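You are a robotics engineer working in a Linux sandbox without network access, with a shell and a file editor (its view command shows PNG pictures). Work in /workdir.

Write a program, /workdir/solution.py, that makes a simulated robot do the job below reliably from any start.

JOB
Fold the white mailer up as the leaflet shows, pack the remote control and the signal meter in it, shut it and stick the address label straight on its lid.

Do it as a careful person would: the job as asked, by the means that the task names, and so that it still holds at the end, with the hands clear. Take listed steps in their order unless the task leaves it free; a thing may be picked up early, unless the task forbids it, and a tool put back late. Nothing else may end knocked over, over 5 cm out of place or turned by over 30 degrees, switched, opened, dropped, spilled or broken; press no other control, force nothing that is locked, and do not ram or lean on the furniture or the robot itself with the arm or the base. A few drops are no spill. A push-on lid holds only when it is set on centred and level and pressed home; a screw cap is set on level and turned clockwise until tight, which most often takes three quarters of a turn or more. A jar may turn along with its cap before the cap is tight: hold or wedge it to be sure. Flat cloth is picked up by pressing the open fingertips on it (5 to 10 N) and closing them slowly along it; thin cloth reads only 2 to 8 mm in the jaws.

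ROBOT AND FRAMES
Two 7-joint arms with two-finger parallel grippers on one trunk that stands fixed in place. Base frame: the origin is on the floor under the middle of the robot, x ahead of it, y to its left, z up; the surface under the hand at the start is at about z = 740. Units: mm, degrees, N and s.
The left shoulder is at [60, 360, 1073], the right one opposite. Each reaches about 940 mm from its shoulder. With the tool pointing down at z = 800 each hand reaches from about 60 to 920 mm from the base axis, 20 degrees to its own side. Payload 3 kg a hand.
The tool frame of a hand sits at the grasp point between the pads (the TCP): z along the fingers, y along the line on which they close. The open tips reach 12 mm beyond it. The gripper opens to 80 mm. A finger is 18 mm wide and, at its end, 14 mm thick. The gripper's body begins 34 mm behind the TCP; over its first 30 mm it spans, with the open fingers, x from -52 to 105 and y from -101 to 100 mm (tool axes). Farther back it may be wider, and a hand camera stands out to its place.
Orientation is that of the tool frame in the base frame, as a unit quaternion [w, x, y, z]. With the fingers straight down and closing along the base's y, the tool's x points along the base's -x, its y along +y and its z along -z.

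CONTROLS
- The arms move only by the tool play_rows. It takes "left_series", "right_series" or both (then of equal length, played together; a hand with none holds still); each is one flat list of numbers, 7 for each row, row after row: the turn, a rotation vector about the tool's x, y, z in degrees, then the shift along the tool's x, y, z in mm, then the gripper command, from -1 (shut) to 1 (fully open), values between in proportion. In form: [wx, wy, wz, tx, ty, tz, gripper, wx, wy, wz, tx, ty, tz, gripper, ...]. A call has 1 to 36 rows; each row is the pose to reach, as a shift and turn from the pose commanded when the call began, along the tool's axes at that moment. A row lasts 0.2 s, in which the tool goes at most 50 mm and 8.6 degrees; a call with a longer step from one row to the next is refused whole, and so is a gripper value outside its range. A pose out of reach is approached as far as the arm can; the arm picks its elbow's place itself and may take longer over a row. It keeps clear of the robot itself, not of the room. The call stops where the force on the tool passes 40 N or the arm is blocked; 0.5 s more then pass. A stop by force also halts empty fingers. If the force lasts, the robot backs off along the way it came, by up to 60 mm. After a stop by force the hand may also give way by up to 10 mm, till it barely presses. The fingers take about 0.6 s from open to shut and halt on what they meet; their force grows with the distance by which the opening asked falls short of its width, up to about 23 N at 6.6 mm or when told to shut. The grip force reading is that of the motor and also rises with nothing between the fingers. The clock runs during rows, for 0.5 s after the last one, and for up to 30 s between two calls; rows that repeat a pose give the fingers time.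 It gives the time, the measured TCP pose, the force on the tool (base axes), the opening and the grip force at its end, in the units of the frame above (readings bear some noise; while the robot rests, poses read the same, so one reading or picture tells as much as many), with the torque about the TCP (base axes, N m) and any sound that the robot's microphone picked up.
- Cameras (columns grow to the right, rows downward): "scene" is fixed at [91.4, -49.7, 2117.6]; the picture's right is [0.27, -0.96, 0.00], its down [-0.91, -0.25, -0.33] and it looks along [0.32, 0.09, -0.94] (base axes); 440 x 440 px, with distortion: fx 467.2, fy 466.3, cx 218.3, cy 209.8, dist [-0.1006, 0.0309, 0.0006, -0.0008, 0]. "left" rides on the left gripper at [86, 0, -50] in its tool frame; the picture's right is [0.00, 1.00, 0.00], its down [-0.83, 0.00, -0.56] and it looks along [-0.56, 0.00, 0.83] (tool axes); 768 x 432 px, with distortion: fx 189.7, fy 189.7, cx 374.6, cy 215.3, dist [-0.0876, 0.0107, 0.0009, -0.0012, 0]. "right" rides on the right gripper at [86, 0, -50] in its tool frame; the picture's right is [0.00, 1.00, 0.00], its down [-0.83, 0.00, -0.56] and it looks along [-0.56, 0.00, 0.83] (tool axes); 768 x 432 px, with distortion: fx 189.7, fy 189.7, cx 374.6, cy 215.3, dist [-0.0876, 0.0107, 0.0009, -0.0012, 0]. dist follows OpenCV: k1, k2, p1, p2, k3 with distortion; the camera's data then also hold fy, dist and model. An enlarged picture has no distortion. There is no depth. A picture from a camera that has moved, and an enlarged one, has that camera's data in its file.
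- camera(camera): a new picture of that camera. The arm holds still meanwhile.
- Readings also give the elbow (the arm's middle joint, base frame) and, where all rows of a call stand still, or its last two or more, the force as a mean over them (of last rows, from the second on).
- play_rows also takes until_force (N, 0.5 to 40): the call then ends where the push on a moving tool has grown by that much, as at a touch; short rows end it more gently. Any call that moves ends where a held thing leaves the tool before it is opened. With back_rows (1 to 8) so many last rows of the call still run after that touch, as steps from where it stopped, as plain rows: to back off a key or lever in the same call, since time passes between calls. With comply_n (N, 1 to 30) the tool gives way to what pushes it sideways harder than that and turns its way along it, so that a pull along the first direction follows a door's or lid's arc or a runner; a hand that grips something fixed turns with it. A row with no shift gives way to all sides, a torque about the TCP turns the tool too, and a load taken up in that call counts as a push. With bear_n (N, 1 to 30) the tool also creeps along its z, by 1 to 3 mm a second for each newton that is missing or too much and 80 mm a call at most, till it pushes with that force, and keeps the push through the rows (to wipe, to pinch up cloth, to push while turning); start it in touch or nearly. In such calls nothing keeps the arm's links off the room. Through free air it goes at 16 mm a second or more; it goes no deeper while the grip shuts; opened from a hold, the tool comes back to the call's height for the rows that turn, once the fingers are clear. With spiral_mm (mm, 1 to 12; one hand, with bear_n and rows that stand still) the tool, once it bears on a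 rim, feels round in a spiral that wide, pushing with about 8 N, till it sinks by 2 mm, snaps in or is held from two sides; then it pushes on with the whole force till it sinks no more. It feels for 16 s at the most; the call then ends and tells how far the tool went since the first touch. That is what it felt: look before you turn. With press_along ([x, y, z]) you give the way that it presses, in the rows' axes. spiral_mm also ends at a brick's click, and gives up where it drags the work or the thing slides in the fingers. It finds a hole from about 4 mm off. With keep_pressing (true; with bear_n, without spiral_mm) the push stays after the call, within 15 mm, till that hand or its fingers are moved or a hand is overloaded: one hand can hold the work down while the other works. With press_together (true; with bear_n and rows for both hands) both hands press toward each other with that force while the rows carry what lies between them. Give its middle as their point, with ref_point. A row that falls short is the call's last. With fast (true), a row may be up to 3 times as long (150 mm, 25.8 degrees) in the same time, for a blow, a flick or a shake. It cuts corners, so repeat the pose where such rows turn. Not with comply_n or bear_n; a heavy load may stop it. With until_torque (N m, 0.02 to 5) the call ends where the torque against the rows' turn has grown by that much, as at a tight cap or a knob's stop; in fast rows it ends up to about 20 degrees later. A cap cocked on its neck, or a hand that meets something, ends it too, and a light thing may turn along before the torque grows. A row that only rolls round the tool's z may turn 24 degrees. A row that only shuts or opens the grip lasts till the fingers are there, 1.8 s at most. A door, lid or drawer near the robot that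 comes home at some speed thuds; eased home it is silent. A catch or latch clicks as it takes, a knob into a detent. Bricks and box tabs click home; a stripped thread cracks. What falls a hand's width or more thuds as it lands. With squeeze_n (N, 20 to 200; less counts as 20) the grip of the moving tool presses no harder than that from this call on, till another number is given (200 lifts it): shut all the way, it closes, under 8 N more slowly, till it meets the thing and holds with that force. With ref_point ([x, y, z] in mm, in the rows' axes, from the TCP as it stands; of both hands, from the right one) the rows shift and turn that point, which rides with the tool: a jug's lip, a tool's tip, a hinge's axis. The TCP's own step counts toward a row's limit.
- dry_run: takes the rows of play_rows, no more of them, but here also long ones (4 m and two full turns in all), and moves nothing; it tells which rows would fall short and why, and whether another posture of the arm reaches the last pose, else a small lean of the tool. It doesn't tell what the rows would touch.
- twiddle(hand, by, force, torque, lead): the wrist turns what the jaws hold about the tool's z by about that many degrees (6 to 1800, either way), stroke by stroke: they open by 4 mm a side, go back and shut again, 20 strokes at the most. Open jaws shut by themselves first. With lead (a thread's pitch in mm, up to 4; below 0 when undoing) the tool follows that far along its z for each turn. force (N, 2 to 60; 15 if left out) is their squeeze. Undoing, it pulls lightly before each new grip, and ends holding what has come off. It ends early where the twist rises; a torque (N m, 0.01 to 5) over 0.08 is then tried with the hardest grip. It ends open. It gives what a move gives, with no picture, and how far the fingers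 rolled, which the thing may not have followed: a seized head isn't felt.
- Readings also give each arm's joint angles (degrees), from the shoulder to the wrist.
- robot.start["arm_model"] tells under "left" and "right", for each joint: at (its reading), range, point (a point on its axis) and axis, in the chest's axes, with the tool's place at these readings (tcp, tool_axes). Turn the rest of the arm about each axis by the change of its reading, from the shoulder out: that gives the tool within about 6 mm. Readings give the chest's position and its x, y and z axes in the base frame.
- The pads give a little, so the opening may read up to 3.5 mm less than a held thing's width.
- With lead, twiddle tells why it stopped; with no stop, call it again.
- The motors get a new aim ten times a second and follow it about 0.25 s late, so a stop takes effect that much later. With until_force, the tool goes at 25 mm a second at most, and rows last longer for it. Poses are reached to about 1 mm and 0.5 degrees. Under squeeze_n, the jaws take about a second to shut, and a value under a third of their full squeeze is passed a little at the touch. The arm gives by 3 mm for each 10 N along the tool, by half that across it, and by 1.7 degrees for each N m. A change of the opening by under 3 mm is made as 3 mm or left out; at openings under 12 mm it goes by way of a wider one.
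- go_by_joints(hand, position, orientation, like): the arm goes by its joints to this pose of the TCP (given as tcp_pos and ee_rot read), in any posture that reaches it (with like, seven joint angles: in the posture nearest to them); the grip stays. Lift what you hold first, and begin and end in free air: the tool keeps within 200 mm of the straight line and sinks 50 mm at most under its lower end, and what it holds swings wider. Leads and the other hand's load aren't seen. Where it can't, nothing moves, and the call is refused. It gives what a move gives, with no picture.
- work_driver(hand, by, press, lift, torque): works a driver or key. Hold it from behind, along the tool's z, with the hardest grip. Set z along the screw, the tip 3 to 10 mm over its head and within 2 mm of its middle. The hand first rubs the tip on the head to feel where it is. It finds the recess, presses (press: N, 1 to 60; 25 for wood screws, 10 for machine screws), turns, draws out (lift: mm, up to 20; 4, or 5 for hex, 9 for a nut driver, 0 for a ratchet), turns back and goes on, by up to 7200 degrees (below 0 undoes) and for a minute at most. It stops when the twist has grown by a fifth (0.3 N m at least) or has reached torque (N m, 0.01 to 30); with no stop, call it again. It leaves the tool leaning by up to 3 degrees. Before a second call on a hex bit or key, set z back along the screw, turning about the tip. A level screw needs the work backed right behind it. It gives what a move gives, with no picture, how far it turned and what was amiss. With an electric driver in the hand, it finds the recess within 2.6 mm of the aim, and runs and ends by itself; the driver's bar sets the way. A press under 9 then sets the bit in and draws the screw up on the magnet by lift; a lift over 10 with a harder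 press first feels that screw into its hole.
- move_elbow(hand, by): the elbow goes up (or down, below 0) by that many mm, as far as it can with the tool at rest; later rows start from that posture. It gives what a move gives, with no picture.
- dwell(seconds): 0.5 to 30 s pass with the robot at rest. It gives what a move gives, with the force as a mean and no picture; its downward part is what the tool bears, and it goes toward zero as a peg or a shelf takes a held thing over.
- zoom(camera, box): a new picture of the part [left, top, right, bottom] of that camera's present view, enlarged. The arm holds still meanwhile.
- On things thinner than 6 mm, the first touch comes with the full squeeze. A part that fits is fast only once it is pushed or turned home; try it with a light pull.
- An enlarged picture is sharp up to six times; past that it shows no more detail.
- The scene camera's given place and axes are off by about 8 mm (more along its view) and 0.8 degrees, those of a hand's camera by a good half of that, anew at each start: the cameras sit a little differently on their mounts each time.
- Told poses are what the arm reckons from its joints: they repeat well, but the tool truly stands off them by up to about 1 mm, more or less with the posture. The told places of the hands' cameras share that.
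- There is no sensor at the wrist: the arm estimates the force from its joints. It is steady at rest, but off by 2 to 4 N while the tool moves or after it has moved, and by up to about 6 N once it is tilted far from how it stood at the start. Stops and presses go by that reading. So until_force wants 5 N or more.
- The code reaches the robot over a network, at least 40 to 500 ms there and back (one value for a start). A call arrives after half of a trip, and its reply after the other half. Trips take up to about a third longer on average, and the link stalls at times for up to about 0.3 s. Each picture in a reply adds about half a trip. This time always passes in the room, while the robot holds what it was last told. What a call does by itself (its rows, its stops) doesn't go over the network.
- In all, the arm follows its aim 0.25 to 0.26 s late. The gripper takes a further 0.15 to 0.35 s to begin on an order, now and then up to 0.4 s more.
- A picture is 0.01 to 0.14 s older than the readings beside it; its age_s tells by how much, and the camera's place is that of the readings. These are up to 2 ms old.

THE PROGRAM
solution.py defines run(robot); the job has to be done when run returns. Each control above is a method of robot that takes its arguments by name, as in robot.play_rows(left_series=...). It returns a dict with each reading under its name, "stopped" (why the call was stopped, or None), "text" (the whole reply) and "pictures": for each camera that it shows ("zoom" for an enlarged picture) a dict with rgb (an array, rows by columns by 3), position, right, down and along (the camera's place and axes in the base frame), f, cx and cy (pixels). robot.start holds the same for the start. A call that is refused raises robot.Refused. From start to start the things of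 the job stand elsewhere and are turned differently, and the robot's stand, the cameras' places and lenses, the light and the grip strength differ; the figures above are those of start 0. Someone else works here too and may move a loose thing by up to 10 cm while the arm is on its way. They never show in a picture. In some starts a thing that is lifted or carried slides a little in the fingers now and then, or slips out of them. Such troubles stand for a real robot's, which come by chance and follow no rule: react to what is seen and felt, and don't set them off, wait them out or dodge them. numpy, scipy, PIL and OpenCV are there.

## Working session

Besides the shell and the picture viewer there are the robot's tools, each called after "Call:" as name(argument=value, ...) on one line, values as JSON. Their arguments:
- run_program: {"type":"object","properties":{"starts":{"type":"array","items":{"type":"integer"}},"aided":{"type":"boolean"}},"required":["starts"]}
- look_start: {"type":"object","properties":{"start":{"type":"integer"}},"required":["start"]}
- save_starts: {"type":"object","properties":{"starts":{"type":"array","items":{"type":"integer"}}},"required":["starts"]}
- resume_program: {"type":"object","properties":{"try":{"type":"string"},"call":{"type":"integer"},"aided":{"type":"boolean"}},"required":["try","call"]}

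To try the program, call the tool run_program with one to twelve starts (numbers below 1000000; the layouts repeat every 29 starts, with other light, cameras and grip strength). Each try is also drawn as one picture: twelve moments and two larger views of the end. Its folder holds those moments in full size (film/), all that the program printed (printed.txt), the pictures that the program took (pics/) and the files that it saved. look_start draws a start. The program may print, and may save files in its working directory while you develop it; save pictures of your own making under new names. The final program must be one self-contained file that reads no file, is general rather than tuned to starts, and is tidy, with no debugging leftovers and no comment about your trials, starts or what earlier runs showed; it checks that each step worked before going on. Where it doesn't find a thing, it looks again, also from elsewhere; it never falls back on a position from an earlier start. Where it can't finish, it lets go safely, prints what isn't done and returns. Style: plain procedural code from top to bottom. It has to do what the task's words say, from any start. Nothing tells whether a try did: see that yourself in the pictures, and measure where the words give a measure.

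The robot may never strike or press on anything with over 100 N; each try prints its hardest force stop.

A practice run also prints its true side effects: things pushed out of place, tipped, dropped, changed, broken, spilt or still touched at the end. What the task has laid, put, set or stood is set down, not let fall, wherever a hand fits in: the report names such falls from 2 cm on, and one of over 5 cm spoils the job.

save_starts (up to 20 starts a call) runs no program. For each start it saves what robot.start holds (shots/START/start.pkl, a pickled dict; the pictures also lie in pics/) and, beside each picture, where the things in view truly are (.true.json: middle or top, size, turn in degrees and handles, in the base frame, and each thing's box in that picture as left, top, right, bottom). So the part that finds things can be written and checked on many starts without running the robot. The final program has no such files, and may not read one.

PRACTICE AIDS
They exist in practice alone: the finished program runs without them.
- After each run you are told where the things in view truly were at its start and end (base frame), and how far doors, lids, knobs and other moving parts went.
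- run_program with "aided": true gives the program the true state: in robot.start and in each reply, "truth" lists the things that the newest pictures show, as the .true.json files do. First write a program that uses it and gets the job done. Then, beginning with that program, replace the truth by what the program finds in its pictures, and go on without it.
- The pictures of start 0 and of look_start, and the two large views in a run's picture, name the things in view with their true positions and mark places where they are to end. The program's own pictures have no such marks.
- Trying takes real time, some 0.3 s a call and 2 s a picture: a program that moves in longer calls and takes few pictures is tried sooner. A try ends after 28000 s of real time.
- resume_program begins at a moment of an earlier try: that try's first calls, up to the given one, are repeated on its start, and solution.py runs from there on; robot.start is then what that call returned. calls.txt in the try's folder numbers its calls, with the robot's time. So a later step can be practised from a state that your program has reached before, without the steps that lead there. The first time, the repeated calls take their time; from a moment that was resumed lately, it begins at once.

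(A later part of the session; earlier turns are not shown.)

```bash
cd /workdir; cut -c1-210 runs/079_start1/log.txt | sed -n 1,400p | grep -v "zoom\|== find" | sed -n 8,120p
```

```text
[16 21s] play survey:749>calibrate:727 | l [-135.   107.8  248.1] F[-0.  -0.4  1.8] w80.0 | r [135.4 107.7 248.2] F[-0.5 -1.1 -0.3] w80.0  
[18 21s] == calibrate cpu 1.6 [376.5 -49.4 -88.3] box err uv[-0.6  0.5] yaw -0.3 (age 0) mounts [-3.8 -5.   9.7 -0.1  0.  -0.1  5.1  8.5 -0.9 -0.1 -0.6 -0. ]
[18 21s] == survey cpu 9.1 edge 244.0 ends (np.float64(-624.0), np.float64(568.0)) leaflet [692. -76. -86.] box [376.5 -49.4 -88.3] box err uv[-0.6  0.5] yaw -0.3 (age 0); remote [440. 280.  70.] remote err uv[
[18 21s] #### step 1 raising the front wall
[18 21s] == work_place cpu 2.1 front [376.5 -49.4 -88.3] -> [390. -24. -90.]
[19 30s] go_b slide_blank:983>bring_hands:677 | r [158.4 -68.1 169.7] F[-1.  -1.9 -0.9] w80.0 q[ 11 -33  26 173  22  39  16]  
[20 31s] go_b slide_blank:983>bring_hands:681 | l [-158.8   68.   170.4] F[0.4 0.2 1.5] w80.0 q[ 20  -2  13 146   1  36  33]  
[21 34s] play slide_blank:983>bring_hands:682 | l [-158.8   68.   170.3] F[0.4 0.3 1.4] w0.0 | r [158.1 -68.  169.6] F[-1.  -1.8 -0.8] w0.0  
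[22 36s] play make_ready:1043>slide_blank:984 | l [-158.2   68.2   40. ] F[-0.1 -0.1  1. ] w0.0 | r [158.4 -68.5  40.6] F[-0.9 -0.7  0.1] w0.0  
[23 38s] play make_ready:1043>slide_blank:985 | l [-158.1   68.5    0.3] F[-0.2  0.7  2.3] w0.0 | r [158.1 -68.4   0.5] F[-0.6 -0.5  1. ] w0.0  
[24 39s] play make_ready:1043>slide_blank:987 | l [-154.7   63.9    0.7] F[-1.9  1.5  1.2] w0.0 | r [155.4 -64.5   1.3] F[ 0.8 -1.8 -0.1] w8.3  STOP stopped in row 2 (right hand): the force on the tool passed i
[24 39s] TROUBLE a move was stopped: stopped in row 2 (right hand): the force on the tool passed its limit at 40 N (the readings are from after the stop); the commanded pose is now the measured one  make_ready:
[25 40s] play recover:1872>recover:1667 | l [-158.7   65.2    1.9] F[-11.7   5.6   1.8] w8.6 | r [157.6 -66.4   1.4] F[10.1 -5.8 -1.4] w16.6  
[26 44s] play recover:1872>recover:1668 | l [-154.6   62.8  187.5] F[-0.1 -0.8  0.8] w10.0 | r [154.  -63.7 187.1] F[-0.7 -0.5 -0.7] w18.0  
[27 45s] go_b look:694>bring_hands:677 | l [-132.1  111.9  247.4] F[ 0.5 -0.1  1.4] w10.0 q[ 19   5  12 121   7  67  27]  
[28 47s] go_b look:694>bring_hands:681 | r [138.4 103.4 247.6] F[-1.4 -1.2 -0.1] w18.0 q[ 20  -2   0 130   6  66  17]  
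[29 49s] play look:694>bring_hands:682 | l [-131.9  111.6  247.4] F[0.6 0.6 1.2] w80.0 | r [138.4 103.4 247.7] F[-1.3 -1.3 -0.1] w80.0  
[31 49s] == look cpu 0.4 [376.5 -42.5 -89.3] share 0.93 box err uv[-0.5  0.5] yaw 0.7 (age 0) lbe=8/8 rfe=8
[31 49s] == work_place cpu 2.0 front [376.5 -42.5 -89.3] -> [390. -24. -90.]
[32 54s] go_b slide_blank:983>bring_hands:677 | r [158.8 -68.3 170. ] F[-0.6 -1.1  1.4] w80.0 q[ 12 -32  26 173  22  39  17]  
[33 55s] go_b slide_blank:983>bring_hands:681 | l [-158.1   67.6  170.2] F[-0.3 -0.2  1.4] w80.0 q[ 20  -2  13 146   1  36  32]  
[34 58s] play slide_blank:983>bring_hands:682 | l [-158.1   67.6  170.1] F[-0.2 -0.2  1.3] w0.0 | r [158.4 -68.1 170.1] F[-0.6 -1.2  1. ] w0.0  
[35 60s] play make_ready:1043>slide_blank:984 | l [-158.    68.1   40.3] F[-0.4 -0.1  3.2] w0.0 | r [158.1 -68.2  40.5] F[-1.3 -0.9  0.7] w0.0  
[36 62s] play make_ready:1043>slide_blank:985 | l [-158.1   68.     0.8] F[-0.  -0.2  1.6] w0.0 | r [158.7 -67.8   0.5] F[ 1.4 -0.8  3.6] w0.0  
[37 62s] play make_ready:1043>slide_blank:987 | l [-153.1   63.1    0.9] F[0.1 0.7 1.8] w0.0 | r [153.6 -63.1   0.6] F[-1.1 -2.  -0.7] w0.0  
[38 64s] play make_ready:1043>slide_blank:988 | l [-162.7   71.8    0.5] F[-0.8  0.7  0.7] w0.0 | r [144.3 -57.9   0.7] F[-1.2 -1.6 -0.4] w0.0  STOP stopped in row 3 (right hand): the force on the tool passed i
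[38 64s] TROUBLE a move was stopped: stopped in row 3 (right hand): the force on the tool passed its limit at 71 N (the readings are from after the stop); the commanded pose is now the measured one  make_ready:
[39 65s] play recover:1872>recover:1667 | l [-163.7   72.3    2.9] F[-4.3  3.   2.1] w9.4 | r [145.6 -59.2   2.4] F[ 6.3 -3.  -0.8] w9.4  
[40 68s] play recover:1872>recover:1668 | l [-161.4   70.8  188.7] F[-0.  -0.5  1. ] w9.8 | r [145.2 -58.  187.3] F[ 0.7 -1.6 -1.2] w9.8  
[41 70s] go_b look:694>bring_hands:677 | l [-134.1  109.2  248.3] F[ 1.  -0.1  0.9] w10.0 q[ 18   5  12 122   7  67  26]  
[42 72s] go_b look:694>bring_hands:681 | r [136.4 106.1 247.4] F[-0.5 -0.7 -0.9] w10.0 q[ 20  -1   2 129   6  66  18]  
[43 74s] play look:694>bring_hands:682 | l [-134.1  109.   248.2] F[ 0.5 -0.5  0.6] w79.8 | r [136.7 106.1 247.8] F[-1.3 -0.8 -0.3] w80.0  
[45 74s] == look cpu 0.4 [336.1   4.7 -93.9] share 0.93 box err uv[0.3 0.1] yaw 0.1 (age 0) lbe=10/10 rfe=9
[45 74s] == work_place cpu 1.9 front [336.1   4.7 -93.9] -> [390. -24. -90.]
[46 80s] go_b pick_up:1277>bring_hands:677 | l [-281.9   84.9  199.8] F[0.2 0.7 1.4] w79.8 q[ 21 -17  -9 156  -4  40 -95]  
[47 82s] go_b pick_up:1277>bring_hands:681 | r [331.4 193.9 247.8] F[-1.2 -0.8 -1. ] w80.0 q[ 10  -3  -8 131   0  67   2]  
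[48 84s] play pick_up:1277>bring_hands:682 | l [-281.5   85.   199.8] F[-0.   1.8  2. ] w79.8 | r [332.4 193.7 248.1] F[-1.5 -1.1  0.2] w80.0  
[49 84s] camera relocate:758>wide_view:333 {'camera': 'left'}
[50 84s] == relocate cpu 0.8 remote moved 9.0 [442.7 285.6  67.2] remote err uv[ 0.5 -0.1] yaw -0.8 (age 0)
[51 87s] play park:1336>pick_up:1289 | l [-287.8   87.    74.8] F[0.1 1.1 1.6] w79.8  
[52 87s] camera relocate:758>wide_view:333 {'camera': 'left'}
[53 87s] == relocate cpu 0.8 remote moved 2.1 [444.  284.9  67.9] remote err uv[0.7 1.3] yaw -0.1 (age 0)
[54 89s] play park:1336>pick_up:1298 | l [-286.5   88.2   31.6] F[ 0.1 -0.1  1.9] w61.8  
[55 91s] play park:1336>pick_up:1299 | l [-286.7   89.     6.1] F[-0.5  1.6  1.4] w61.8  
[56 93s] play park:1336>pick_up:1301 | l [-286.9   88.9    6.1] F[-0.5  0.9  1.2] w39.4  
[57 94s] play pick_up:1304>carry:1309 | l [-286.8   88.    39.8] F[ 0.4  1.  -0.1] w39.4  
[58 97s] play park:1351>carry:1309 | l [-394.2   81.6  129.7] F[0.2 0.9 0.2] w39.4  
[59 99s] play park:1352>set_down:1316 | l [-393.7   81.6   39.8] F[-0.5  0.5 -0.7] w39.4  
[60 101s] play park:1352>set_down:1317 | l [-393.6   81.3    6. ] F[0.3 1.2 0.9] w39.4  STOP stopped in row 7 (left hand): the force on the tool changed by as much as was asked; the c
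[61 103s] play park:1352>set_down:1319 | l [-393.6   81.3    5.9] F[-0.7  1.4  1.1] w55.3  
[62 104s] play park:1352>set_down:1320 | l [-393.6   80.5   65.7] F[ 0.1 -0.2  1.3] w55.3  
[63 106s] play bring_hands:673>rise:659 | l [-394.4   80.9  187.7] F[-0.5  0.2  1.2] w55.3  
[64 107s] go_b look:694>bring_hands:677 | r [127.6 115.7 247.6] F[-0.3 -0.8 -0.7] w80.0 q[ 36  -4  -8 133   7  65  24]  
[65 112s] go_b look:694>bring_hands:681 | l [-142.    97.   247.6] F[0.4 0.  0.2] w55.3 q[ 34  -5  -6 134   7  65  24]  
[66 114s] play look:694>bring_hands:682 | l [-142.1   97.   247.6] F[0.4 0.  0.2] w80.0 | r [127.3 115.5 247.6] F[-0.7 -1.6 -1. ] w80.0  
[68 114s] == look cpu 0.4 [336.3   5.5 -93.9] share 0.93 box err uv[-0.6  0.3] yaw 0.1 (age 0) lbe=10/10 rfe=9
[68 114s] == work_place cpu 2.4 front [336.3   5.5 -93.9] -> [398.  16. -90.]
[69 119s] go_b slide_blank:983>bring_hands:677 | l [-158.7  -68.4  170.4] F[-0.5 -0.6  1.6] w80.0 q[ 22 -34  26 174  22  39  26]  
[70 120s] go_b slide_blank:983>bring_hands:681 | r [159.4  68.9 169.9] F[-0.4 -0.9  0.1] w80.0 q[ 21 -12  11 157   4  34  28]  
[71 122s] play slide_blank:983>bring_hands:682 | l [-159.   -68.7  170. ] F[ 0.3 -0.2  1.5] w0.0 | r [159.2  68.7 169.9] F[-0.1 -1.4 -0.6] w0.0  
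[72 125s] play make_ready:1043>slide_blank:984 | l [-159.1  -68.4   39.6] F[ 0.2 -0.2  1. ] w0.0 | r [158.6  69.   40.1] F[-0.8 -0.5  0.2] w0.0  
[73 127s] play make_ready:1043>slide_blank:985 | l [-158.8  -68.8    0.3] F[-0.   0.7  2. ] w0.0 | r [158.9  68.3   0.6] F[-0.6 -1.3  0.6] w0.0  
[74 128s] play make_ready:1043>slide_blank:987 | l [-154.7  -63.8    0.5] F[-0.  -0.8  1. ] w0.0 | r [153.9  63.3   0.6] F[ 0.1 -1.2 -0.1] w0.0  
[75 129s] play make_ready:1043>slide_blank:988 | l [-157.2  -53.8    0.4] F[-0.4  0.2  2.1] w1.7 | r [150.2  79.    0.9] F[-1.  -2.  -0.8] w0.0  STOP stopped in row 4 (left hand): the force on the tool passed i
[75 129s] TROUBLE a move was stopped: stopped in row 4 (left hand): the force on the tool passed its limit at 46 N (the readings are from after the stop); the commanded pose is now the measured one  make_ready:
[76 130s] play recover:1872>recover:1667 | l [-160.3  -55.1    2.3] F[-8.6 -4.   1.6] w10.8 | r [153.   79.7   2.7] F[ 8.1  4.  -1.1] w8.8  
[77 134s] play recover:1872>recover:1668 | l [-156.8  -53.7  188. ] F[0.2 1.3 0.6] w12.0 | r [149.5  77.6 187.6] F[-0.3 -0.1 -1.4] w10.0  
[78 135s] go_b look:694>bring_hands:677 | r [127.3 115.6 247.1] F[-1.1 -1.7 -1.8] w10.0 q[ 36  -4  -8 133   7  65  25]  
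[79 138s] go_b look:694>bring_hands:681 | l [-141.7   98.   247.7] F[ 0.2 -0.8  1.3] w12.0 q[ 37  -5 -10 133   7  65  24]  
[80 140s] play look:694>bring_hands:682 | l [-141.6   97.1  247.9] F[ 0.2 -0.4  1.5] w80.0 | r [127.6 115.5 247.8] F[ 0.3 -0.8 -1.3] w80.0  
[82 140s] == look cpu 0.4 [348.    5.2 -92.3] share 0.93 box err uv[-0.2 -0. ] yaw -0.3 (age 0) lbe=9/10 rfe=9 rbe=8/10
[82 140s] == work_place cpu 2.3 front [348.    5.2 -92.3] -> [398.  16. -90.]
[83 145s] go_b slide_blank:983>bring_hands:677 | l [-158.9  -68.4  170.3] F[-0.1 -0.2  0.5] w80.0 q[ 21 -32  26 172  21  39  26]  
[84 147s] go_b slide_blank:983>bring_hands:681 | r [159.4  67.9 170.1] F[-2.1 -0.9  0.9] w80.0 q[ 27  -9   4 155   1  35  30]  
[85 149s] play slide_blank:983>bring_hands:682 | l [-158.7  -68.4  170.3] F[-1.1 -0.  -0.2] w0.0 | r [158.7  68.6 170.1] F[-1.5 -0.2  0.3] w0.0  
[86 151s] play make_ready:1043>slide_blank:984 | l [-158.6  -68.6   39.8] F[0.1 0.7 0.6] w0.0 | r [158.6  68.4  40.2] F[ 0.2 -1.9 -0.5] w0.0  
[87 153s] play make_ready:1043>slide_blank:985 | l [-158.5  -68.2    0.8] F[ 0.6 -0.7  0. ] w0.0 | r [158.9  68.4   0.9] F[ 0.7 -1.8 -0.2] w0.0  
[88 154s] play make_ready:1043>slide_blank:987 | l [-153.1  -63.3    0.8] F[ 0.5 -0.6  2.6] w0.0 | r [153.6  63.4   0.7] F[-0.1 -1.5  0.3] w0.0  
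[89 155s] play make_ready:1043>slide_blank:988 | l [-158.7  -44.8    0.5] F[-1.3  0.6  0.9] w0.0 | r [148.   84.3   0.8] F[-0.9 -0.5 -0.3] w0.0  STOP stopped in row 5 (right hand): the force on the tool passed 
[89 155s] TROUBLE a move was stopped: stopped in row 5 (right hand): the force on the tool passed its limit at 84 N (the readings are from after the stop); the commanded pose is now the measured one  make_ready
[90 156s] play recover:1872>recover:1667 | l [-161.4  -47.3    2.2] F[-8.  -3.4  1.5] w9.0 | r [150.3  85.9   3.1] F[7.5 2.7 0.4] w9.0  
[91 160s] play recover:1872>recover:1668 | l [-158.4  -46.1  188.3] F[0.3 0.6 1.7] w10.0 | r [147.6  83.9 187. ] F[-1.1 -0.5 -1.7] w10.0  
[92 161s] go_b look:694>bring_hands:677 | r [130.6 112.4 247.5] F[-1.  -0.8 -0.9] w10.0 q[ 25  -2   2 130   8  66  24]  
[93 163s] go_b look:694>bring_hands:681 | l [-139.8  102.4  248. ] F[0.7 0.4 0.8] w10.0 q[ 29  -3  -2 131   7  66  22]  
[94 165s] play look:694>bring_hands:682 | l [-138.5  102.2  247.9] F[0.4 1.  1.3] w80.0 | r [130.9 112.5 247.3] F[-0.5 -1.8 -0.4] w80.0  
[96 165s] == look cpu 0.4 [360.1  10.8 -91.5] share 0.91 box err uv[-0.8  0.1] yaw 0.5 (age 0) lid=-4 lbe=9/10 rfe=10 rbe=14/18
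[96 165s] == work_place cpu 2.2 front [360.1  10.8 -91.5] -> [398.  16. -90.]
[97 170s] go_b slide_blank:983>bring_hands:677 | l [-158.6  -68.6  170.6] F[-1.   0.4  1.4] w80.0 q[ 18 -31  26 172  21  38  24]  
[98 171s] go_b slide_blank:983>bring_hands:681 | r [158.8  68.6 170.2] F[-0.9 -1.3  0.8] w80.0 q[ 26  -7   5 152   1  35  29]  
[99 173s] play slide_blank:983>bring_hands:682 | l [-158.3  -68.4  170.6] F[-0.5  0.7  1. ] w0.0 | r [158.4  67.9 170.1] F[-0.4 -0.7  0.5] w0.0  
[100 175s] play make_ready:1043>slide_blank:984 | l [-158.   -68.7   39.7] F[-0.2 -0.1  0.2] w0.0 | r [159.   68.1  39.4] F[-0.4 -1.9  0.7] w0.0  
[101 177s] play make_ready:1043>slide_blank:985 | l [-158.4  -67.9    0.3] F[-0.1  0.1  0.3] w0.0 | r [158.6  67.7   0.5] F[-1.6 -2.1  0.1] w0.0  
[102 178s] play make_ready:1043>slide_blank:987 | l [-153.3  -63.1    0.4] F[0.4 0.4 2. ] w0.0 | r [153.5  63.1   0.7] F[ 0.2 -0.3 -1.7] w0.0  
[103 180s] play make_ready:1043>slide_blank:988 | l [-157.1  -34.6    0.4] F[-0.1 -0.   1.7] w0.0 | r [149.   98.2   1.5] F[-0.5 -0.5 -0.1] w1.4  STOP stopped in row 5 (right hand): the force on the tool passed
[103 180s] TROUBLE a move was stopped: stopped in row 5 (right hand): the force on the tool passed its limit at 40 N (the readings are from after the stop); the commanded pose is now the measured one  make_read
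[104 181s] play recover:1872>recover:1667 | l [-158.7  -36.6    1.7] F[-5.8 -3.6  1. ] w9.2 | r [150.1  99.4   3.7] F[4.5 1.3 2.3] w10.1  
[105 184s] play recover:1872>recover:1668 | l [-157.   -34.9  188.3] F[ 0.2  1.1 -0.2] w10.0 | r [147.4  97.5 187.8] F[ 0.8 -0.6 -1.9] w11.0  
[106 186s] go_b look:694>bring_hands:677 | r [132.6 111.4 247.6] F[-0.1 -0.8 -1.4] w11.0 q[ 23   0   4 128   7  66  24]  
[107 187s] go_b look:694>bring_hands:681 | l [-138.1  104.7  247.7] F[ 0.5 -0.7  0.7] w10.0 q[ 24  -2   1 130   7  66  21]  
[108 189s] play look:694>bring_hands:682 | l [-137.7  104.2  247.8] F[ 0.  -0.9  0.6] w80.0 | r [132.5 111.2 247.8] F[-0.2 -1.2 -1.4] w80.0  
[110 189s] == look cpu 0.3 [388.5  14.6 -89.4] share 0.90 box err uv[-0.6  0.5] yaw 0.6 (age 0) lbe=9/10 rfe=9 rbe=17/19
[110 189s] == work_place cpu 0.6 front [388.5  14.6 -89.4] -> [388.5  14.6 -89.4]
[111 193s] go_b raise_front_wall:1108>bring_hands:677 | r [  45.3 -129.9  160.1] F[-0.8 -0.2 -0.7] w80.0 q[ 86 -16 -26 169  34   8 -64]  
[112 197s] go_b raise_front_wall:1108>bring_hands:681 | l [-59.6  29.4 160.5] F[-0.7  0.7 -0.3] w80.0 q[ 56  -2 -18 151  45  23 -92]  
[113 199s] play raise_front_wall:1108>bring_hands:682 | l [-59.7  29.6 160.5] F[-0.7  0.8 -0.4] w80.0 | r [  45.4 -129.9  160. ] F[-0.9 -0.7 -0.2] w0.0  
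[114 200s] play raise_front_wall:1111>hold_down:1071 | l [-17.4  30.2  42.3] F[-0.4  0.3  0. ] w80.0  
[115 201s] play raise_front_wall:1111>hold_down:1072 | l [-17.7  29.7  17.4] F[0.  0.4 1.3] w80.0  
[116 202s] play raise_front_wall:1111>hold_down:1073 | l [-17.8  29.9   6.5] F[ 1.8 -0.7  7.5] w79.8  
[117 204s] play hold_down:1074>bear:187 | l [-17.8  29.9   6.2] F[-1.1 -5.3 29.3] w79.8  
[118 205s] play hold_down:1075>bear:187 | l [-17.8  29.9   6.2] F[-0.8  2.9 30. ] w79.8  
[119 207s] play raise_front_wall:1112>pry_up:1080 | r [  16.9 -128.7   41.8] F[-0.4 -1.5  0.7] w0.0  
[120 208s] play raise_front_wall:1112>pry_up:1081 | r [  17.5 -127.     3.8] F[ 1.4 -5.9 10.8] w0.0  
[121 210s] play raise_front_wall:1112>pry_up:1084 | r [  17.6 -123.8    3.7] F[-1.1 -0.7 -0.2] w0.0  STOP stopped in row 3 (right hand): the force on the tool passed its limit at 47 N (the reading
```

```bash
cd /workdir; cut -c1-190 runs/079_start1/log.txt | grep -v "zoom\|== find\|bring_hands" | sed -n '/^\[119 /,$p'; echo; cut -c1-190 runs/079_start17/log.txt | grep -v "zoom\|== find\|bring_hands" | sed -n '/step 7/,$p'
```

```text
[119 207s] play raise_front_wall:1112>pry_up:1080 | r [  16.9 -128.7   41.8] F[-0.4 -1.5  0.7] w0.0  
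[120 208s] play raise_front_wall:1112>pry_up:1081 | r [  17.5 -127.     3.8] F[ 1.4 -5.9 10.8] w0.0  
[121 210s] play raise_front_wall:1112>pry_up:1084 | r [  17.6 -123.8    3.7] F[-1.1 -0.7 -0.2] w0.0  STOP stopped in row 3 (right hand): the force on the tool passed its limit at 47 N (the r
[121 210s] TROUBLE a move was stopped: stopped in row 3 (right hand): the force on the tool passed its limit at 47 N (the readings are from after the stop); the commanded pose is now the mea
[122 211s] play recover:1872>recover:1667 | l [-18.   30.5   7.6] F[-0.4  0.7  0.3] w80.0 | r [  17.8 -123.5    5.9] F[-0.2 -1.  -1.1] w10.0  
[123 214s] play recover:1872>recover:1668 | l [-18.7  29.7 187.9] F[-1.5 -0.1  0.1] w80.0 | r [  18.3 -123.4  188.9] F[-0.2 -1.4 -1.7] w10.0  
[128 222s] == look cpu 0.4 [394.6  15.2 -89.1] share 0.92 box err uv[-0.2 -0.4] yaw -0.1 (age 0) lbe=9/10 rfe=9 rbe=17/19
[128 222s] == work_place cpu 0.5 front [394.6  15.2 -89.1] -> [394.6  15.2 -89.1]
[132 232s] play raise_front_wall:1111>hold_down:1071 | l [-17.3  30.4  42.1] F[-0.2  1.3  0.3] w80.0  
[133 234s] play raise_front_wall:1111>hold_down:1072 | l [-17.2  29.9  17.6] F[0.7 0.3 0.4] w80.0  
[134 235s] play raise_front_wall:1111>hold_down:1073 | l [-17.2  30.4   6.4] F[ 1.1 -0.6  4.9] w80.0  
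[135 236s] play hold_down:1074>bear:187 | l [-17.2  30.4   6. ] F[-1.7 -3.7 29.7] w80.0  
[136 238s] play hold_down:1075>bear:187 | l [-17.3  30.4   6. ] F[-0.1  1.6 31.2] w80.0  
[137 239s] play raise_front_wall:1112>pry_up:1080 | r [  17.3 -128.2   42.4] F[-0.7  0.2 -0.4] w0.0  
[138 241s] play raise_front_wall:1112>pry_up:1081 | r [  17.7 -128.2    3.7] F[-0.8 -1.8  0.4] w0.0  STOP stopped in row 6 (right hand): the force on the tool passed its limit at 40 N (the r
[138 241s] TROUBLE a move was stopped: stopped in row 6 (right hand): the force on the tool passed its limit at 40 N (the readings are from after the stop); the commanded pose is now the mea
[139 242s] play recover:1872>recover:1667 | l [-17.5  30.3   7.4] F[-0.9  0.7 -0.1] w80.0 | r [  17.8 -127.8    5.9] F[-1. -1. -1.] w10.0  
[140 246s] play recover:1872>recover:1668 | l [-17.3  31.2 187.9] F[ 0.3  0.6 -1.1] w80.0 | r [  18.6 -127.7  188.6] F[-0.1 -0.8 -1.4] w10.0  
[145 253s] == look cpu 0.5 [397.6  16.3 -89. ] share 0.94 box err uv[-0.3  0.6] yaw 0.0 (age 0) lbe=9/10 rfe=9 rbe=18/19
[145 253s] == work_place cpu 0.6 front [397.6  16.3 -89. ] -> [397.6  16.3 -89. ]
[149 264s] play raise_front_wall:1111>hold_down:1071 | l [-17.3  29.8  42.4] F[-0.1  0.7 -0.1] w80.0  
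[150 265s] play raise_front_wall:1111>hold_down:1072 | l [-17.4  30.   17.3] F[-1.3  0.9  1.2] w80.0  
[151 266s] play raise_front_wall:1111>hold_down:1073 | l [-16.9  30.5   6. ] F[-1.2 -0.9  7. ] w79.9  
[152 268s] play hold_down:1074>bear:187 | l [-16.9  30.5   5.7] F[-3.7 -6.3 31.1] w79.9  
[153 269s] play hold_down:1075>bear:187 | l [-16.9  30.5   5.7] F[ 1.5  4.8 28.5] w79.9  
[154 270s] play raise_front_wall:1112>pry_up:1080 | r [  17.3 -128.3   42.3] F[ 1.  -2.   0.3] w0.0  
[155 272s] play raise_front_wall:1112>pry_up:1081 | r [  17.8 -126.5    3.7] F[-1.  -1.3  1.6] w0.0  
[156 273s] play raise_front_wall:1112>pry_up:1084 | r [  17.9 -123.7    4.1] F[-0.2 -0.6 -0.8] w0.0  STOP stopped in row 3 (right hand): the force on the tool passed its limit at 40 N (the r
[156 273s] TROUBLE a move was stopped: stopped in row 3 (right hand): the force on the tool passed its limit at 40 N (the readings are from after the stop); the commanded pose is now the mea
[157 275s] play recover:1872>recover:1667 | l [-16.9  30.4   7.5] F[-0.1  1.5  0.8] w80.0 | r [  18.2 -123.7    5.3] F[-0.  -0.8 -0.4] w10.0  
[158 278s] play recover:1872>recover:1668 | l [-17.2  30.4 188.4] F[-0.3  1.7  0.6] w80.0 | r [  18.3 -123.4  188.5] F[-0.7 -0.3 -1.2] w10.0  
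[163 286s] == look cpu 0.4 [404.2  17.3 -88.5] share 0.92 box err uv[-0.3  0.2] yaw 0.5 (age 0) lbe=9/10 rfe=9 rbe=18/19
[163 286s] TROUBLE raising the front wall failed  run:1739 fold_box:1693 achieve:1888 achieve:1688
[164 288s] play recover:1872>recover:1667 | l [-131.6  104.4  249.6] F[1.  0.3 0.8] w80.0 | r [138.8  97.7 249.8] F[-1.  -1.2 -0.2] w80.0  
[165 288s] play recover:1872>recover:1668 | l [-131.6  104.4  249.5] F[1.1 0.4 0.9] w80.0 | r [138.8  97.7 249.8] F[-1.1 -1.2 -0.1] w80.0  
[165 288s] END cpu 30.732519887

[179 394s] #### step 7 rolling a side wall
[179 394s] == work_place cpu 0.4 right [432.4  19.3 -90.1] -> [432.4  19.3 -90.1]
[183 403s] play roll_side:1219 | l [-64.4 -53.2  74.6] F[ 0.  -1.3  2. ] w36.6  
[184 404s] play roll_side:1220 | l [-63.4 -53.2  37.6] F[ 0.6 -0.6  2.6] w36.6  
[185 406s] play roll_side:1221>pinch_card:1005 | l [-63.6 -53.2  37.8] F[ 0.6 -0.8  2.7] w3.0  
[186 408s] play roll_side:1223>pry_up:1080 | r [234.9 -30.3  40.5] F[ 0.1 -0.2  0.4] w0.0  
[187 409s] play roll_side:1223>pry_up:1081 | r [233.2 -29.9   0.3] F[ 2.2 -0.7  0.5] w0.0  
[188 410s] play roll_side:1223>pry_up:1084 | r [229.4 -29.8   0.3] F[9.5 0.6 0.1] w0.0  
[189 413s] play roll_side:1223>pry_up:1086 | r [210.8 -29.8  42.9] F[11.3 -0.1  4.6] w0.0  
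[190 415s] play roll_side:1223>pry_up:1087 | r [235.2 -30.1   1.5] F[ 0.7 -0.7  1.6] w0.0  
[191 420s] play roll_side:1226 | r [179.2 -29.6  81.2] F[ 2.8 -0.2 -0.1] w11.7  
[192 426s] play roll_side:1228 | r [ 70.8 -29.8  84.3] F[ 0.1 -0.8  4.8] w11.7  
[193 432s] play roll_side:1233 | r [ 63.3 -29.9  70.3] F[ 2.6 -0.2 -0.3] w12.0  
[194 433s] play roll_side:1234 | r [ 92.1 -30.2  70.2] F[ 0.1 -0.1  1. ] w69.9  
[195 436s] play roll_side:1235 | r [89.9 -0.6 32.2] F[-2.4 -4.7  4. ] w13.8  
[196 438s] play roll_side:1236>seat_tab:1247 | r [85.7  0.1 21.6] F[0.6 0.2 2.2] w27.9  
[197 440s] play roll_side:1236>seat_tab:1248 | r [92.6  0.1 20.9] F[-0.4 -0.7 -0.8] w9.0  
[198 441s] play roll_side:1236>seat_tab:1249 | r [92.3  0.  20.9] F[-2.8 -0.9 -0.4] w15.3  
[199 442s] play roll_side:1236>seat_tab:1251 | r [91.6  0.7 18.2] F[-0.3 -2.1 12.3] w15.3  
[200 444s] play roll_side:1236>seat_tab:1254 | r [90.7  0.9 18.3] F[ 0.2 -6.8 22.7] w15.3  
[201 448s] play roll_side:1236>seat_tab:1255 | r [91.9  1.4 17.9] F[ 2.1 -1.4 19.8] w9.3  
[202 451s] play roll_side:1236>seat_tab:1256 | r [92.   1.3 18.2] F[-1.7  1.5  2.6] w15.3  
[203 452s] play roll_side:1236>seat_tab:1254 | r [90.5  1.3 17.8] F[ 4.  -3.9 33.6] w15.3  
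[204 456s] play roll_side:1236>seat_tab:1255 | r [91.7  2.3 17.8] F[ 6.1 -6.  31.4] w9.9  
[205 459s] play roll_side:1236>seat_tab:1256 | r [91.   2.8 18.2] F[-0.1 -1.5  1.5] w15.6  
[206 460s] play roll_side:1236>seat_tab:1254 | r [90.   2.9 17.8] F[-2.4 -0.6  2.6] w15.6  STOP stopped in row 4 (right hand): the force on the tool passed its limit at 43 N (the reading
[206 460s] TROUBLE a move was stopped: stopped in row 4 (right hand): the force on the tool passed its limit at 43 N (the readings are from after the stop); the commanded pose is now the mea
[207 462s] play recover:1872>recover:1667 | l [-63.9 -53.3  39.8] F[ 0.5 -0.8  0.7] w12.9 | r [90.1  3.2 18.8] F[ 0.3 -1.2 -0.8] w25.8  
[208 464s] play recover:1872>recover:1668 | l [-64.  -52.5 188. ] F[-0.5 -1.3  0.7] w12.9 | r [ 90.5   2.9 187.1] F[ 1.2  0.6 -2.2] w26.1  
[217 475s] camera look:702>wide_view:333 {'camera': 'left'}
[218 475s] camera look:702>wide_view:333 {'camera': 'right'}
[223 483s] == look cpu 3.3 [ 419.7 -105.2  -84.9] share 0.82 box err uv[-0.8 -0.2] yaw 0.1 (age 0) front=89 back=76/77 lid=-81/-82 tuck=69/64 lw=92/90 lfe=84/85 lbe=108/87 rw=90/89 rfe=104/8
[223 483s] == work_place cpu 0.8 right [ 419.7 -105.2  -84.9] -> [446.   8. -90.]
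[227 492s] play make_ready:1045>drag:1015 | l [-29.  -53.2  75.1] F[-0.9 -0.8  2.6] w26.1  
[228 494s] play make_ready:1045>drag:1016 | l [-29.9 -53.4  41.7] F[ 0.2 -0.4  2.2] w26.1  
[229 496s] play drag:1017>pinch_card:1005 | l [-30.1 -53.4  41.8] F[-0.2 -0.4  2.6] w3.0  
[230 498s] play make_ready:1045>drag:1018 | l [-145.5  -14.2   42.1] F[ 1.1 -1.2  2.2] w3.0  
[231 500s] play make_ready:1045>drag:1020 | l [-30.4 -53.4  42.1] F[ 1.2 -0.9  1.6] w21.9  
[232 501s] play make_ready:1045>drag:1021 | l [-30.7 -52.9  89.7] F[-0.8 -1.2  0. ] w21.9  
[238 509s] == look cpu 0.4 [444.6   9.2 -90.3] share 0.89 box err uv[-1.2  0.6] yaw -0.3 (age 0) front=91 back=75/75 lid=-82/-82 tuck=68/64 lw=93/90 lfe=84 lbe=108/87 rw=90/89 rfe=104/85 rbe
[238 509s] == work_place cpu 0.5 right [444.6   9.2 -90.3] -> [444.6   9.2 -90.3]
[242 518s] play roll_side:1219 | l [-63.7 -53.2  75.3] F[ 0.9 -0.6  1.3] w36.0  
[243 519s] play roll_side:1220 | l [-63.7 -52.9  38.1] F[ 0.1 -1.2  2.3] w36.0  
[244 521s] play roll_side:1221>pinch_card:1005 | l [-63.8 -53.   38.1] F[-0.1 -1.   2.2] w3.0  
[245 524s] play roll_side:1225 | r [239.1 -30.    1.7] F[ 0.6 -0.2  0.7] w0.0  
[246 529s] play roll_side:1226 | r [178.3 -30.1  80.9] F[ 2.4  0.4 -1. ] w12.0  
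[247 535s] play roll_side:1228 | r [ 69.6 -29.7  82.5] F[ 3.1 -1.4  1.2] w12.0  
[248 541s] play roll_side:1233 | r [ 62.6 -29.5  70. ] F[ 1.2 -0.7 -0.5] w12.0  
[249 543s] play roll_side:1234 | r [ 91.9 -30.3  70.3] F[-0.6  0.3 -1.1] w70.2  
[250 545s] play roll_side:1235 | r [90.1 -9.6 54.7] F[ 4.2 -3.5  7. ] w24.9  STOP stopped in row 9 (right hand): the force on the tool passed its limit at 50 N (the reading
[250 545s] TROUBLE a move was stopped: stopped in row 9 (right hand): the force on the tool passed its limit at 50 N (the readings are from after the stop); the commanded pose is now the mea
[251 546s] play recover:1872>recover:1667 | l [-69.2 -52.1  40.4] F[ 0.1 -0.5  1.3] w12.9 | r [89.7 -8.8 54. ] F[ 1.8 -0.5  1.1] w35.1  
[252 549s] play recover:1872>recover:1668 | l [-68.9 -51.6 187.7] F[0.  0.  0.6] w12.9 | r [ 91.2  -9.  185.2] F[-0.   0.3 -2.4] w35.1  
[257 556s] == look cpu 0.5 [448.5  18.5 -88.3] share 0.88 box err uv[-0.5  0.5] yaw -0.3 (age 0) front=91 back=75/76 lid=-82/-82 tuck=68/64 lw=93/90 lfe=83 lbe=108/87 rw=91/89 rfe=104/85 rbe
[257 556s] == work_place cpu 0.4 right [448.5  18.5 -88.3] -> [448.5  18.5 -88.3]
[261 565s] play roll_side:1219 | l [-63.6 -52.9  75.2] F[ 0.8 -0.5  1.3] w35.7  
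[262 566s] play roll_side:1220 | l [-64.1 -53.4  37.9] F[ 0.9 -1.2  2.9] w35.7  
[263 568s] play roll_side:1221>pinch_card:1005 | l [-64.1 -53.4  37.9] F[ 0.8 -0.8  2.9] w3.0  
[264 571s] play roll_side:1225 | r [239.  -30.2   1.9] F[1.  0.5 0.4] w0.0  
[265 576s] play roll_side:1226 | r [178.5 -30.   80.9] F[ 1.3  0.1 -2. ] w12.0  
[266 583s] play roll_side:1228 | r [ 70.  -29.4  82.2] F[ 0.4 -1.  -1.2] w12.0  
[267 589s] play roll_side:1233 | r [ 62.9 -30.2  70.4] F[-1.2 -1.  -2.4] w12.0  
[268 590s] play roll_side:1234 | r [ 92.  -30.4  70. ] F[-1.5  1.1  0.2] w70.5  
[269 594s] play roll_side:1235 | r [91.6  0.  30.9] F[-0.5  0.   0. ] w13.5  
[270 596s] play roll_side:1236>seat_tab:1247 | r [86.3  0.2 21.7] F[ 0.4 -0.8  2.5] w28.5  
[271 598s] play roll_side:1236>seat_tab:1248 | r [92.1 -0.1 21.3] F[-1.5 -0.6 -0.3] w2.7  
[272 600s] play roll_side:1236>seat_tab:1249 | r [92.1 -0.1 21.5] F[-1.7 -0.3  0.3] w14.7  
[273 601s] play roll_side:1236>seat_tab:1251 | r [91.3 -0.  15.9] F[ 0.3 -0.5  3.1] w14.7  
[274 602s] play roll_side:1236>seat_tab:1254 | r [89.9  0.5 12.4] F[-2.5 -2.2  7.8] w14.7  
[275 606s] play roll_side:1236>seat_tab:1255 | r [90.8  0.7 12.8] F[-2.1 -1.5  9.7] w2.7  
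[276 609s] play roll_side:1236>seat_tab:1256 | r [90.5  0.7 14.1] F[-0.2 -0.4  0.6] w14.7  
[277 611s] play roll_side:1236>seat_tab:1254 | r [89.3  0.8  9.1] F[-5.5 -0.4 11.6] w14.7  
[278 615s] play roll_side:1236>seat_tab:1255 | r [90.1  0.7  9.1] F[-5.4 -0.  11. ] w2.7  
[279 617s] play roll_side:1236>seat_tab:1256 | r [89.8  1.  11.9] F[-0.8 -1.4  2.3] w14.7  
[280 619s] play roll_side:1236>seat_tab:1254 | r [88.8  0.8  6.9] F[-5.2 -3.  16.4] w14.7  
[281 623s] play roll_side:1236>seat_tab:1255 | r [88.9  1.   6.7] F[-4.4 -5.4 18.6] w2.4  
[282 626s] play roll_side:1236>seat_tab:1256 | r [88.3  1.1  9.2] F[ 1.  -0.9  3.6] w14.7  
[283 627s] play roll_side:1236>seat_tab:1254 | r [88.   1.4  7.7] F[-1.9  0.8  2.8] w14.7  STOP stopped in row 3 (right hand): the force on the tool passed its limit at 40 N (the reading
[283 627s] TROUBLE a move was stopped: stopped in row 3 (right hand): the force on the tool passed its limit at 40 N (the readings are from after the stop); the commanded pose is now the mea
[284 628s] play recover:1872>recover:1667 | l [-63.2 -53.1  39.7] F[-0.3 -1.1 -0.6] w12.9 | r [87.7  1.5  8.8] F[-0.5  0.5  0. ] w24.6  
[285 631s] play recover:1872>recover:1668 | l [-64.  -53.2 188.7] F[ 0.2 -0.3 -0.4] w12.9 | r [ 89.8   1.  186.2] F[-0.   1.7 -0.8] w24.6  
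[290 638s] == look cpu 0.5 [447.3  17.9 -88.4] share 0.88 box err uv[-0.9  0.3] yaw -0.4 (age 0) front=90 back=75/75 lid=-81/-82 tuck=68/64 lw=93/90 lfe=83/85 lbe=108/87 rw=91/89 rfe=103/85 
[290 638s] TROUBLE rolling a side wall failed  run:1739 fold_box:1704 achieve:1888 achieve:1688
[291 640s] play recover:1872>recover:1667 | l [-171.5  106.3  249.5] F[-0.8 -0.6  0.2] w79.8 | r [ 98.1  98.6 250. ] F[ 0.1 -0.4 -2.7] w80.1  
[292 640s] play recover:1872>recover:1668 | l [-171.5  106.3  249.5] F[-0.7 -0.5  0.5] w79.8 | r [ 98.1  98.6 250. ] F[ 0.2 -0.4 -2.8] w80.1  
[292 640s] END cpu 26.721076243
```

View /workdir/runs/079_start1/film.png

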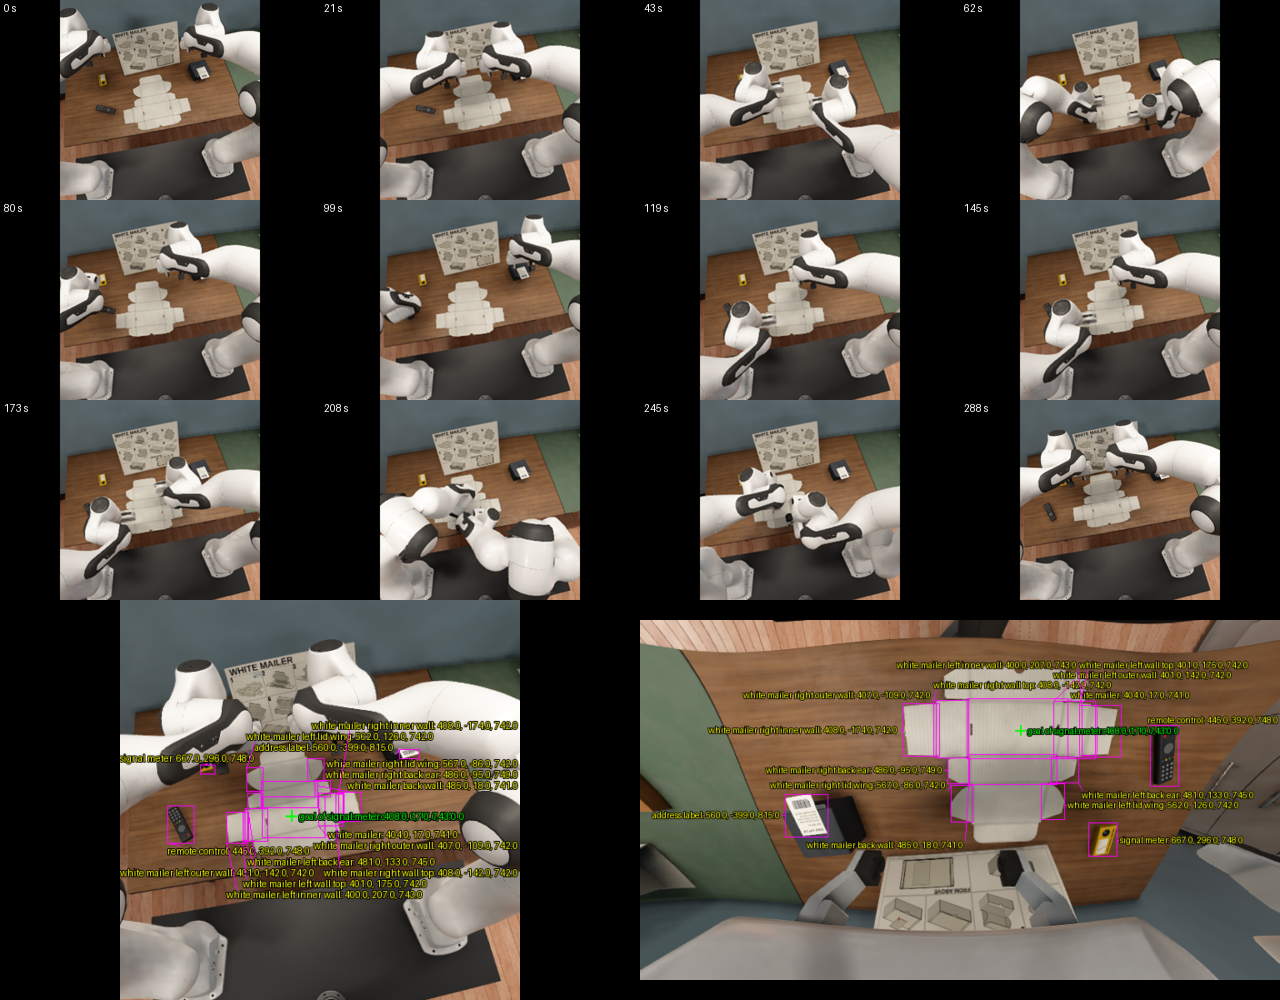

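```bash
cd /workdir; cut -c1-170 runs/078_start17/log.txt | grep -v "zoom\|== find\|bring_hands" | sed -n '/step 7/,/step 9/p' | sed 's/play roll_side:[0-9]*//' | head -75; grep "== look" runs/079_start17/log.txt | cut -c1-330 | sed -n 5,10p
```

```text
[179 392s] #### step 7 rolling a side wall
[179 392s] == work_place cpu 0.3 right [433.2  19.2 -90.3] -> [433.2  19.2 -90.3]
[183 401s]  | l [-64.  -53.   74.5] F[-0.5 -1.7  2.2] w36.6  
[184 402s]  | l [-64.2 -52.9  37.3] F[ 0.1 -0.2  2.9] w36.6  
[185 404s] >pinch_card:958 | l [-64.2 -52.9  37.5] F[ 0.4 -0.4  3.1] w3.0  
[186 406s] >pry_up:1033 | r [235.1 -30.1  40.3] F[-0.7 -1.5  2.2] w0.0  
[187 408s] >pry_up:1034 | r [233.1 -29.9   0.2] F[-0.   0.4  0.5] w0.0  
[188 409s] >pry_up:1037 | r [229.4 -29.5   0.5] F[8.3 0.2 1.8] w0.0  
[189 411s] >pry_up:1039 | r [210.1 -29.9  43.1] F[11.3 -1.7  4.3] w0.0  
[190 413s] >pry_up:1040 | r [235.1 -30.3   1.6] F[ 0.5 -0.1  1.5] w0.0  
[191 418s]  | r [179.1 -29.8  80.9] F[ 2.1  0.1 -1.7] w11.7  
[192 424s]  | r [ 70.6 -29.2  83.7] F[ 1.  -0.5  6.1] w11.7  
[193 430s]  | r [ 63.1 -29.6  70.4] F[ 1.3  0.1 -1.5] w12.0  
[194 432s]  | r [ 92.8 -29.8  70.2] F[-0.2 -0.6  1. ] w69.9  
[195 435s]  | r [91.  -0.3 31.9] F[-0.7 -2.9  3.9] w13.5  
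[196 437s] >seat_tab:1200 | r [85.7  0.6 21.5] F[-0.3 -0.2  3.5] w27.6  
[197 439s] >seat_tab:1201 | r [92.8  0.2 20.5] F[-0.2  0.1 -0.5] w9.0  
[198 441s] >seat_tab:1202 | r [92.6  0.1 20.5] F[-2.1 -0.9 -0.7] w15.3  
[199 442s] >seat_tab:1204 | r [91.6  0.9 18.2] F[-0.1 -3.3 12.4] w15.3  
[200 444s] >seat_tab:1207 | r [90.6  1.  17.9] F[-0.1 -5.1 19.6] w15.3  
[201 448s] >seat_tab:1208 | r [92.5  1.8 17.8] F[ 2.4 -2.3 20.3] w9.3  
[202 450s] >seat_tab:1209 | r [92.8  1.8 18. ] F[-0.3 -0.3 -0.3] w15.3  
[203 452s] >seat_tab:1207 | r [90.6  2.2 16.7] F[ 4.5 -4.7 27.8] w15.3 click 
[204 456s] >seat_tab:1208 | r [91.8  2.4 15.7] F[ 5.7 -3.5 26.9] w9.3  
[205 458s] >seat_tab:1209 | r [91.9  2.7 15.9] F[-0.4 -0.8 -0.3] w15.3  
[206 460s] >seat_tab:1213 | r [92.6  0.  89.7] F[-0.4 -1.1 -1. ] w40.5  
[207 462s]  | l [-63.8 -53.5 120.5] F[-0.3 -1.1 -0.2] w30.0  
[213 470s] == look cpu 0.5 [431.   20.7 -90.6] share 0.93 box err uv[-1.7  0. ] yaw -0.6 (age 0) front=93 back=87/88 lid=-78/-79 tuck=67/64 lw=92/89 lfe=98 lbe=106/88 rw=
[213 470s] #### step 8 rolling a side wall
[213 470s] == work_place cpu 0.3 left [431.   20.7 -90.6] -> [431.   20.7 -90.6]
[217 480s]  | r [ 64.5 -53.1  74.7] F[-0.4 -1.7  0.5] w36.0  
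[218 481s]  | r [ 64.  -53.4  38. ] F[ 0.8 -1.6  0.5] w36.0  
[219 483s] >pinch_card:958 | r [ 64.1 -53.2  37.9] F[ 0.6 -1.3  0.6] w3.0  
[220 484s] >pry_up:1033 | l [-235.   -30.6   40.5] F[-0.3 -0.3  1.3] w0.0  
[221 486s] >pry_up:1034 | l [-235.3  -30.8    0.6] F[-1.8 -0.5  1.1] w9.9  STOP stopped in row 6 (left hand): the force on the tool passed its limit at
[221 486s] TROUBLE a move was stopped: stopped in row 6 (left hand): the force on the tool passed its limit at 40 N (the readings are from after the stop); the commanded 
[222 487s] play recover:1813>recover:1612 | l [-234.7  -30.6    2.1] F[-1.4 -1.   0.4] w19.8 | r [ 64.2 -53.2  39.7] F[ 0.4  0.5 -0.9] w12.9  
[223 490s] play recover:1813>recover:1613 | l [-234.9  -31.   188.2] F[-0.2 -0.  -0.6] w19.8 | r [ 64.4 -53.4 188.8] F[ 0.9 -0.4 -1.5] w12.9  
[228 497s] == look cpu 0.5 [430.1  14.2 -90.7] share 0.92 box err uv[-2.2 -0.9] yaw -0.7 (age 0) front=94 back=87/88 lid=-79/-80 tuck=68/64 lw=92/89 lfe=98 lbe=106/88 rw=
[228 497s] == work_place cpu 0.3 left [430.1  14.2 -90.7] -> [430.1  14.2 -90.7]
[232 506s]  | r [ 64.2 -52.4  74.2] F[ 1.1 -0.9  2.2] w36.3  
[233 507s]  | r [ 64.1 -53.3  37.3] F[-0.1  0.4  1.6] w36.3  
[234 509s] >pinch_card:958 | r [ 64.2 -53.1  37.2] F[-0.6  0.3  1.4] w3.0  
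[235 511s] >pry_up:1033 | l [-235.3  -30.2   40.3] F[-1.3 -1.1  2. ] w0.0  
[236 512s] >pry_up:1034 | l [-232.4  -30.3    0.5] F[-1.9 -1.3  1.3] w0.0  
[237 513s] >pry_up:1037 | l [-228.2  -30.     0.5] F[-4.6 -0.8  0.4] w0.0  
[238 516s] >pry_up:1039 | l [-208.4  -29.8   41.2] F[-10.   -0.4   5.1] w0.0  
[239 518s] >pry_up:1040 | l [-234.5  -30.1    1.6] F[-1.2 -1.5  1.7] w0.0  
[240 523s]  | l [-179.2  -30.    80.7] F[-3.6 -1.6  0.6] w11.7  
[241 529s]  | l [-70.6 -29.6  83.5] F[ 0.1 -0.3  6.3] w11.7  
[242 535s]  | l [-62.9 -30.1  70. ] F[-0.1 -0.7 -0.6] w12.0  
[243 537s]  | l [-92.2 -30.1  70.1] F[ 0.2 -0.3  1.3] w69.6  
[244 540s]  | l [-90.3  -0.6  31.2] F[ 4.6 -1.7  1.2] w14.1  
[245 542s] >seat_tab:1200 | l [-85.5   0.2  21.4] F[-0.6 -0.5  3.2] w28.2  
[246 544s] >seat_tab:1201 | l [-91.5  -0.2  21.5] F[ 4.1 -1.   0.2] w9.3  
[247 546s] >seat_tab:1202 | l [-92.3   0.2  20.4] F[ 0.1 -0.5  1. ] w15.3  
[248 547s] >seat_tab:1204 | l [-91.9   1.   18.2] F[-0.3 -1.4 10.9] w15.3  
[249 549s] >seat_tab:1207 | l [-91.3   1.3  18.1] F[-2.9 -5.8 24.7] w15.3  
[250 553s] >seat_tab:1208 | l [-90.4   1.6  17.7] F[ 0.3 -2.5 21.8] w9.3  
[251 555s] >seat_tab:1209 | l [-90.1   1.5  17.7] F[-1.4 -0.9  0.7] w15.3  
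[252 557s] >seat_tab:1207 | l [-89.7   1.6  15.7] F[-0.  -6.6 31.5] w15.3 click 
[253 561s] >seat_tab:1208 | l [-89.8   2.1  15.7] F[-0.6 -2.1 32.4] w9.3  
[254 563s] >seat_tab:1209 | l [-89.8   1.9  15.8] F[-1.3 -1.4  1. ] w15.3  
[255 565s] >seat_tab:1213 | l [-92.    0.1  90.1] F[-0.2 -1.6 -0.6] w40.5  
[256 567s]  | r [ 64.2 -52.9 119.5] F[ 0.  -1.8 -1.3] w30.0  
[262 575s] == look cpu 0.4 [429.5  12.6 -90.9] share 0.97 box err uv[-0.6  0.5] yaw 0.1 (age 0) front=93 back=89 lid=-80/-80 tuck=68/64 lw=91/89 lfe=98 lbe=106/89 lo=90/9
[262 575s] #### step 9 packing the remote
[125 246s] == look cpu 0.5 [434.3  19.1 -90.1] share 0.87 box err uv[-0.1  0.3] yaw -0.1 (age 0) front=85 back=81/81 lid=-79/-80 tuck=69/65 lw=93/90 lfe=-15 lbe=0/-20 rw=92/89 rfe=-14 rbe=-0/-20
[152 320s] == look cpu 0.5 [432.7  19.7 -90. ] share 0.92 box err uv[-0.7  0.7] yaw -0.0 (age 0) front=90 back=80/81 lid=-79/-80 tuck=69/65 lw=93/90 lfe=-14 lbe=0/-20 rw=91/89 rfe=104/85 rbe=108/88
[179 394s] == look cpu 0.5 [432.4  19.3 -90.1] share 0.93 box err uv[-0.3  0.4] yaw -0.1 (age 0) front=90 back=81/81 lid=-79/-79 tuck=69/65 lw=93/90 lfe=84/85 lbe=108/88 rw=91/89 rfe=104/85 rbe=108/88
[223 483s] == look cpu 3.3 [ 419.7 -105.2  -84.9] share 0.82 box err uv[-0.8 -0.2] yaw 0.1 (age 0) front=89 back=76/77 lid=-81/-82 tuck=69/64 lw=92/90 lfe=84/85 lbe=108/87 rw=90/89 rfe=104/85 rbe=108/87 ro=50/50 rt=40/39 ri=61/64
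[238 509s] == look cpu 0.4 [444.6   9.2 -90.3] share 0.89 box err uv[-1.2  0.6] yaw -0.3 (age 0) front=91 back=75/75 lid=-82/-82 tuck=68/64 lw=93/90 lfe=84 lbe=108/87 rw=90/89 rfe=104/85 rbe=108/87 ro=49/50 rt=45/39 ri=59/64
[257 556s] == look cpu 0.5 [448.5  18.5 -88.3] share 0.88 box err uv[-0.5  0.5] yaw -0.3 (age 0) front=91 back=75/76 lid=-82/-82 tuck=68/64 lw=93/90 lfe=83 lbe=108/87 rw=91/89 rfe=104/85 rbe=107/88 ro=42/39 rt=49/59 ri=46/34
```

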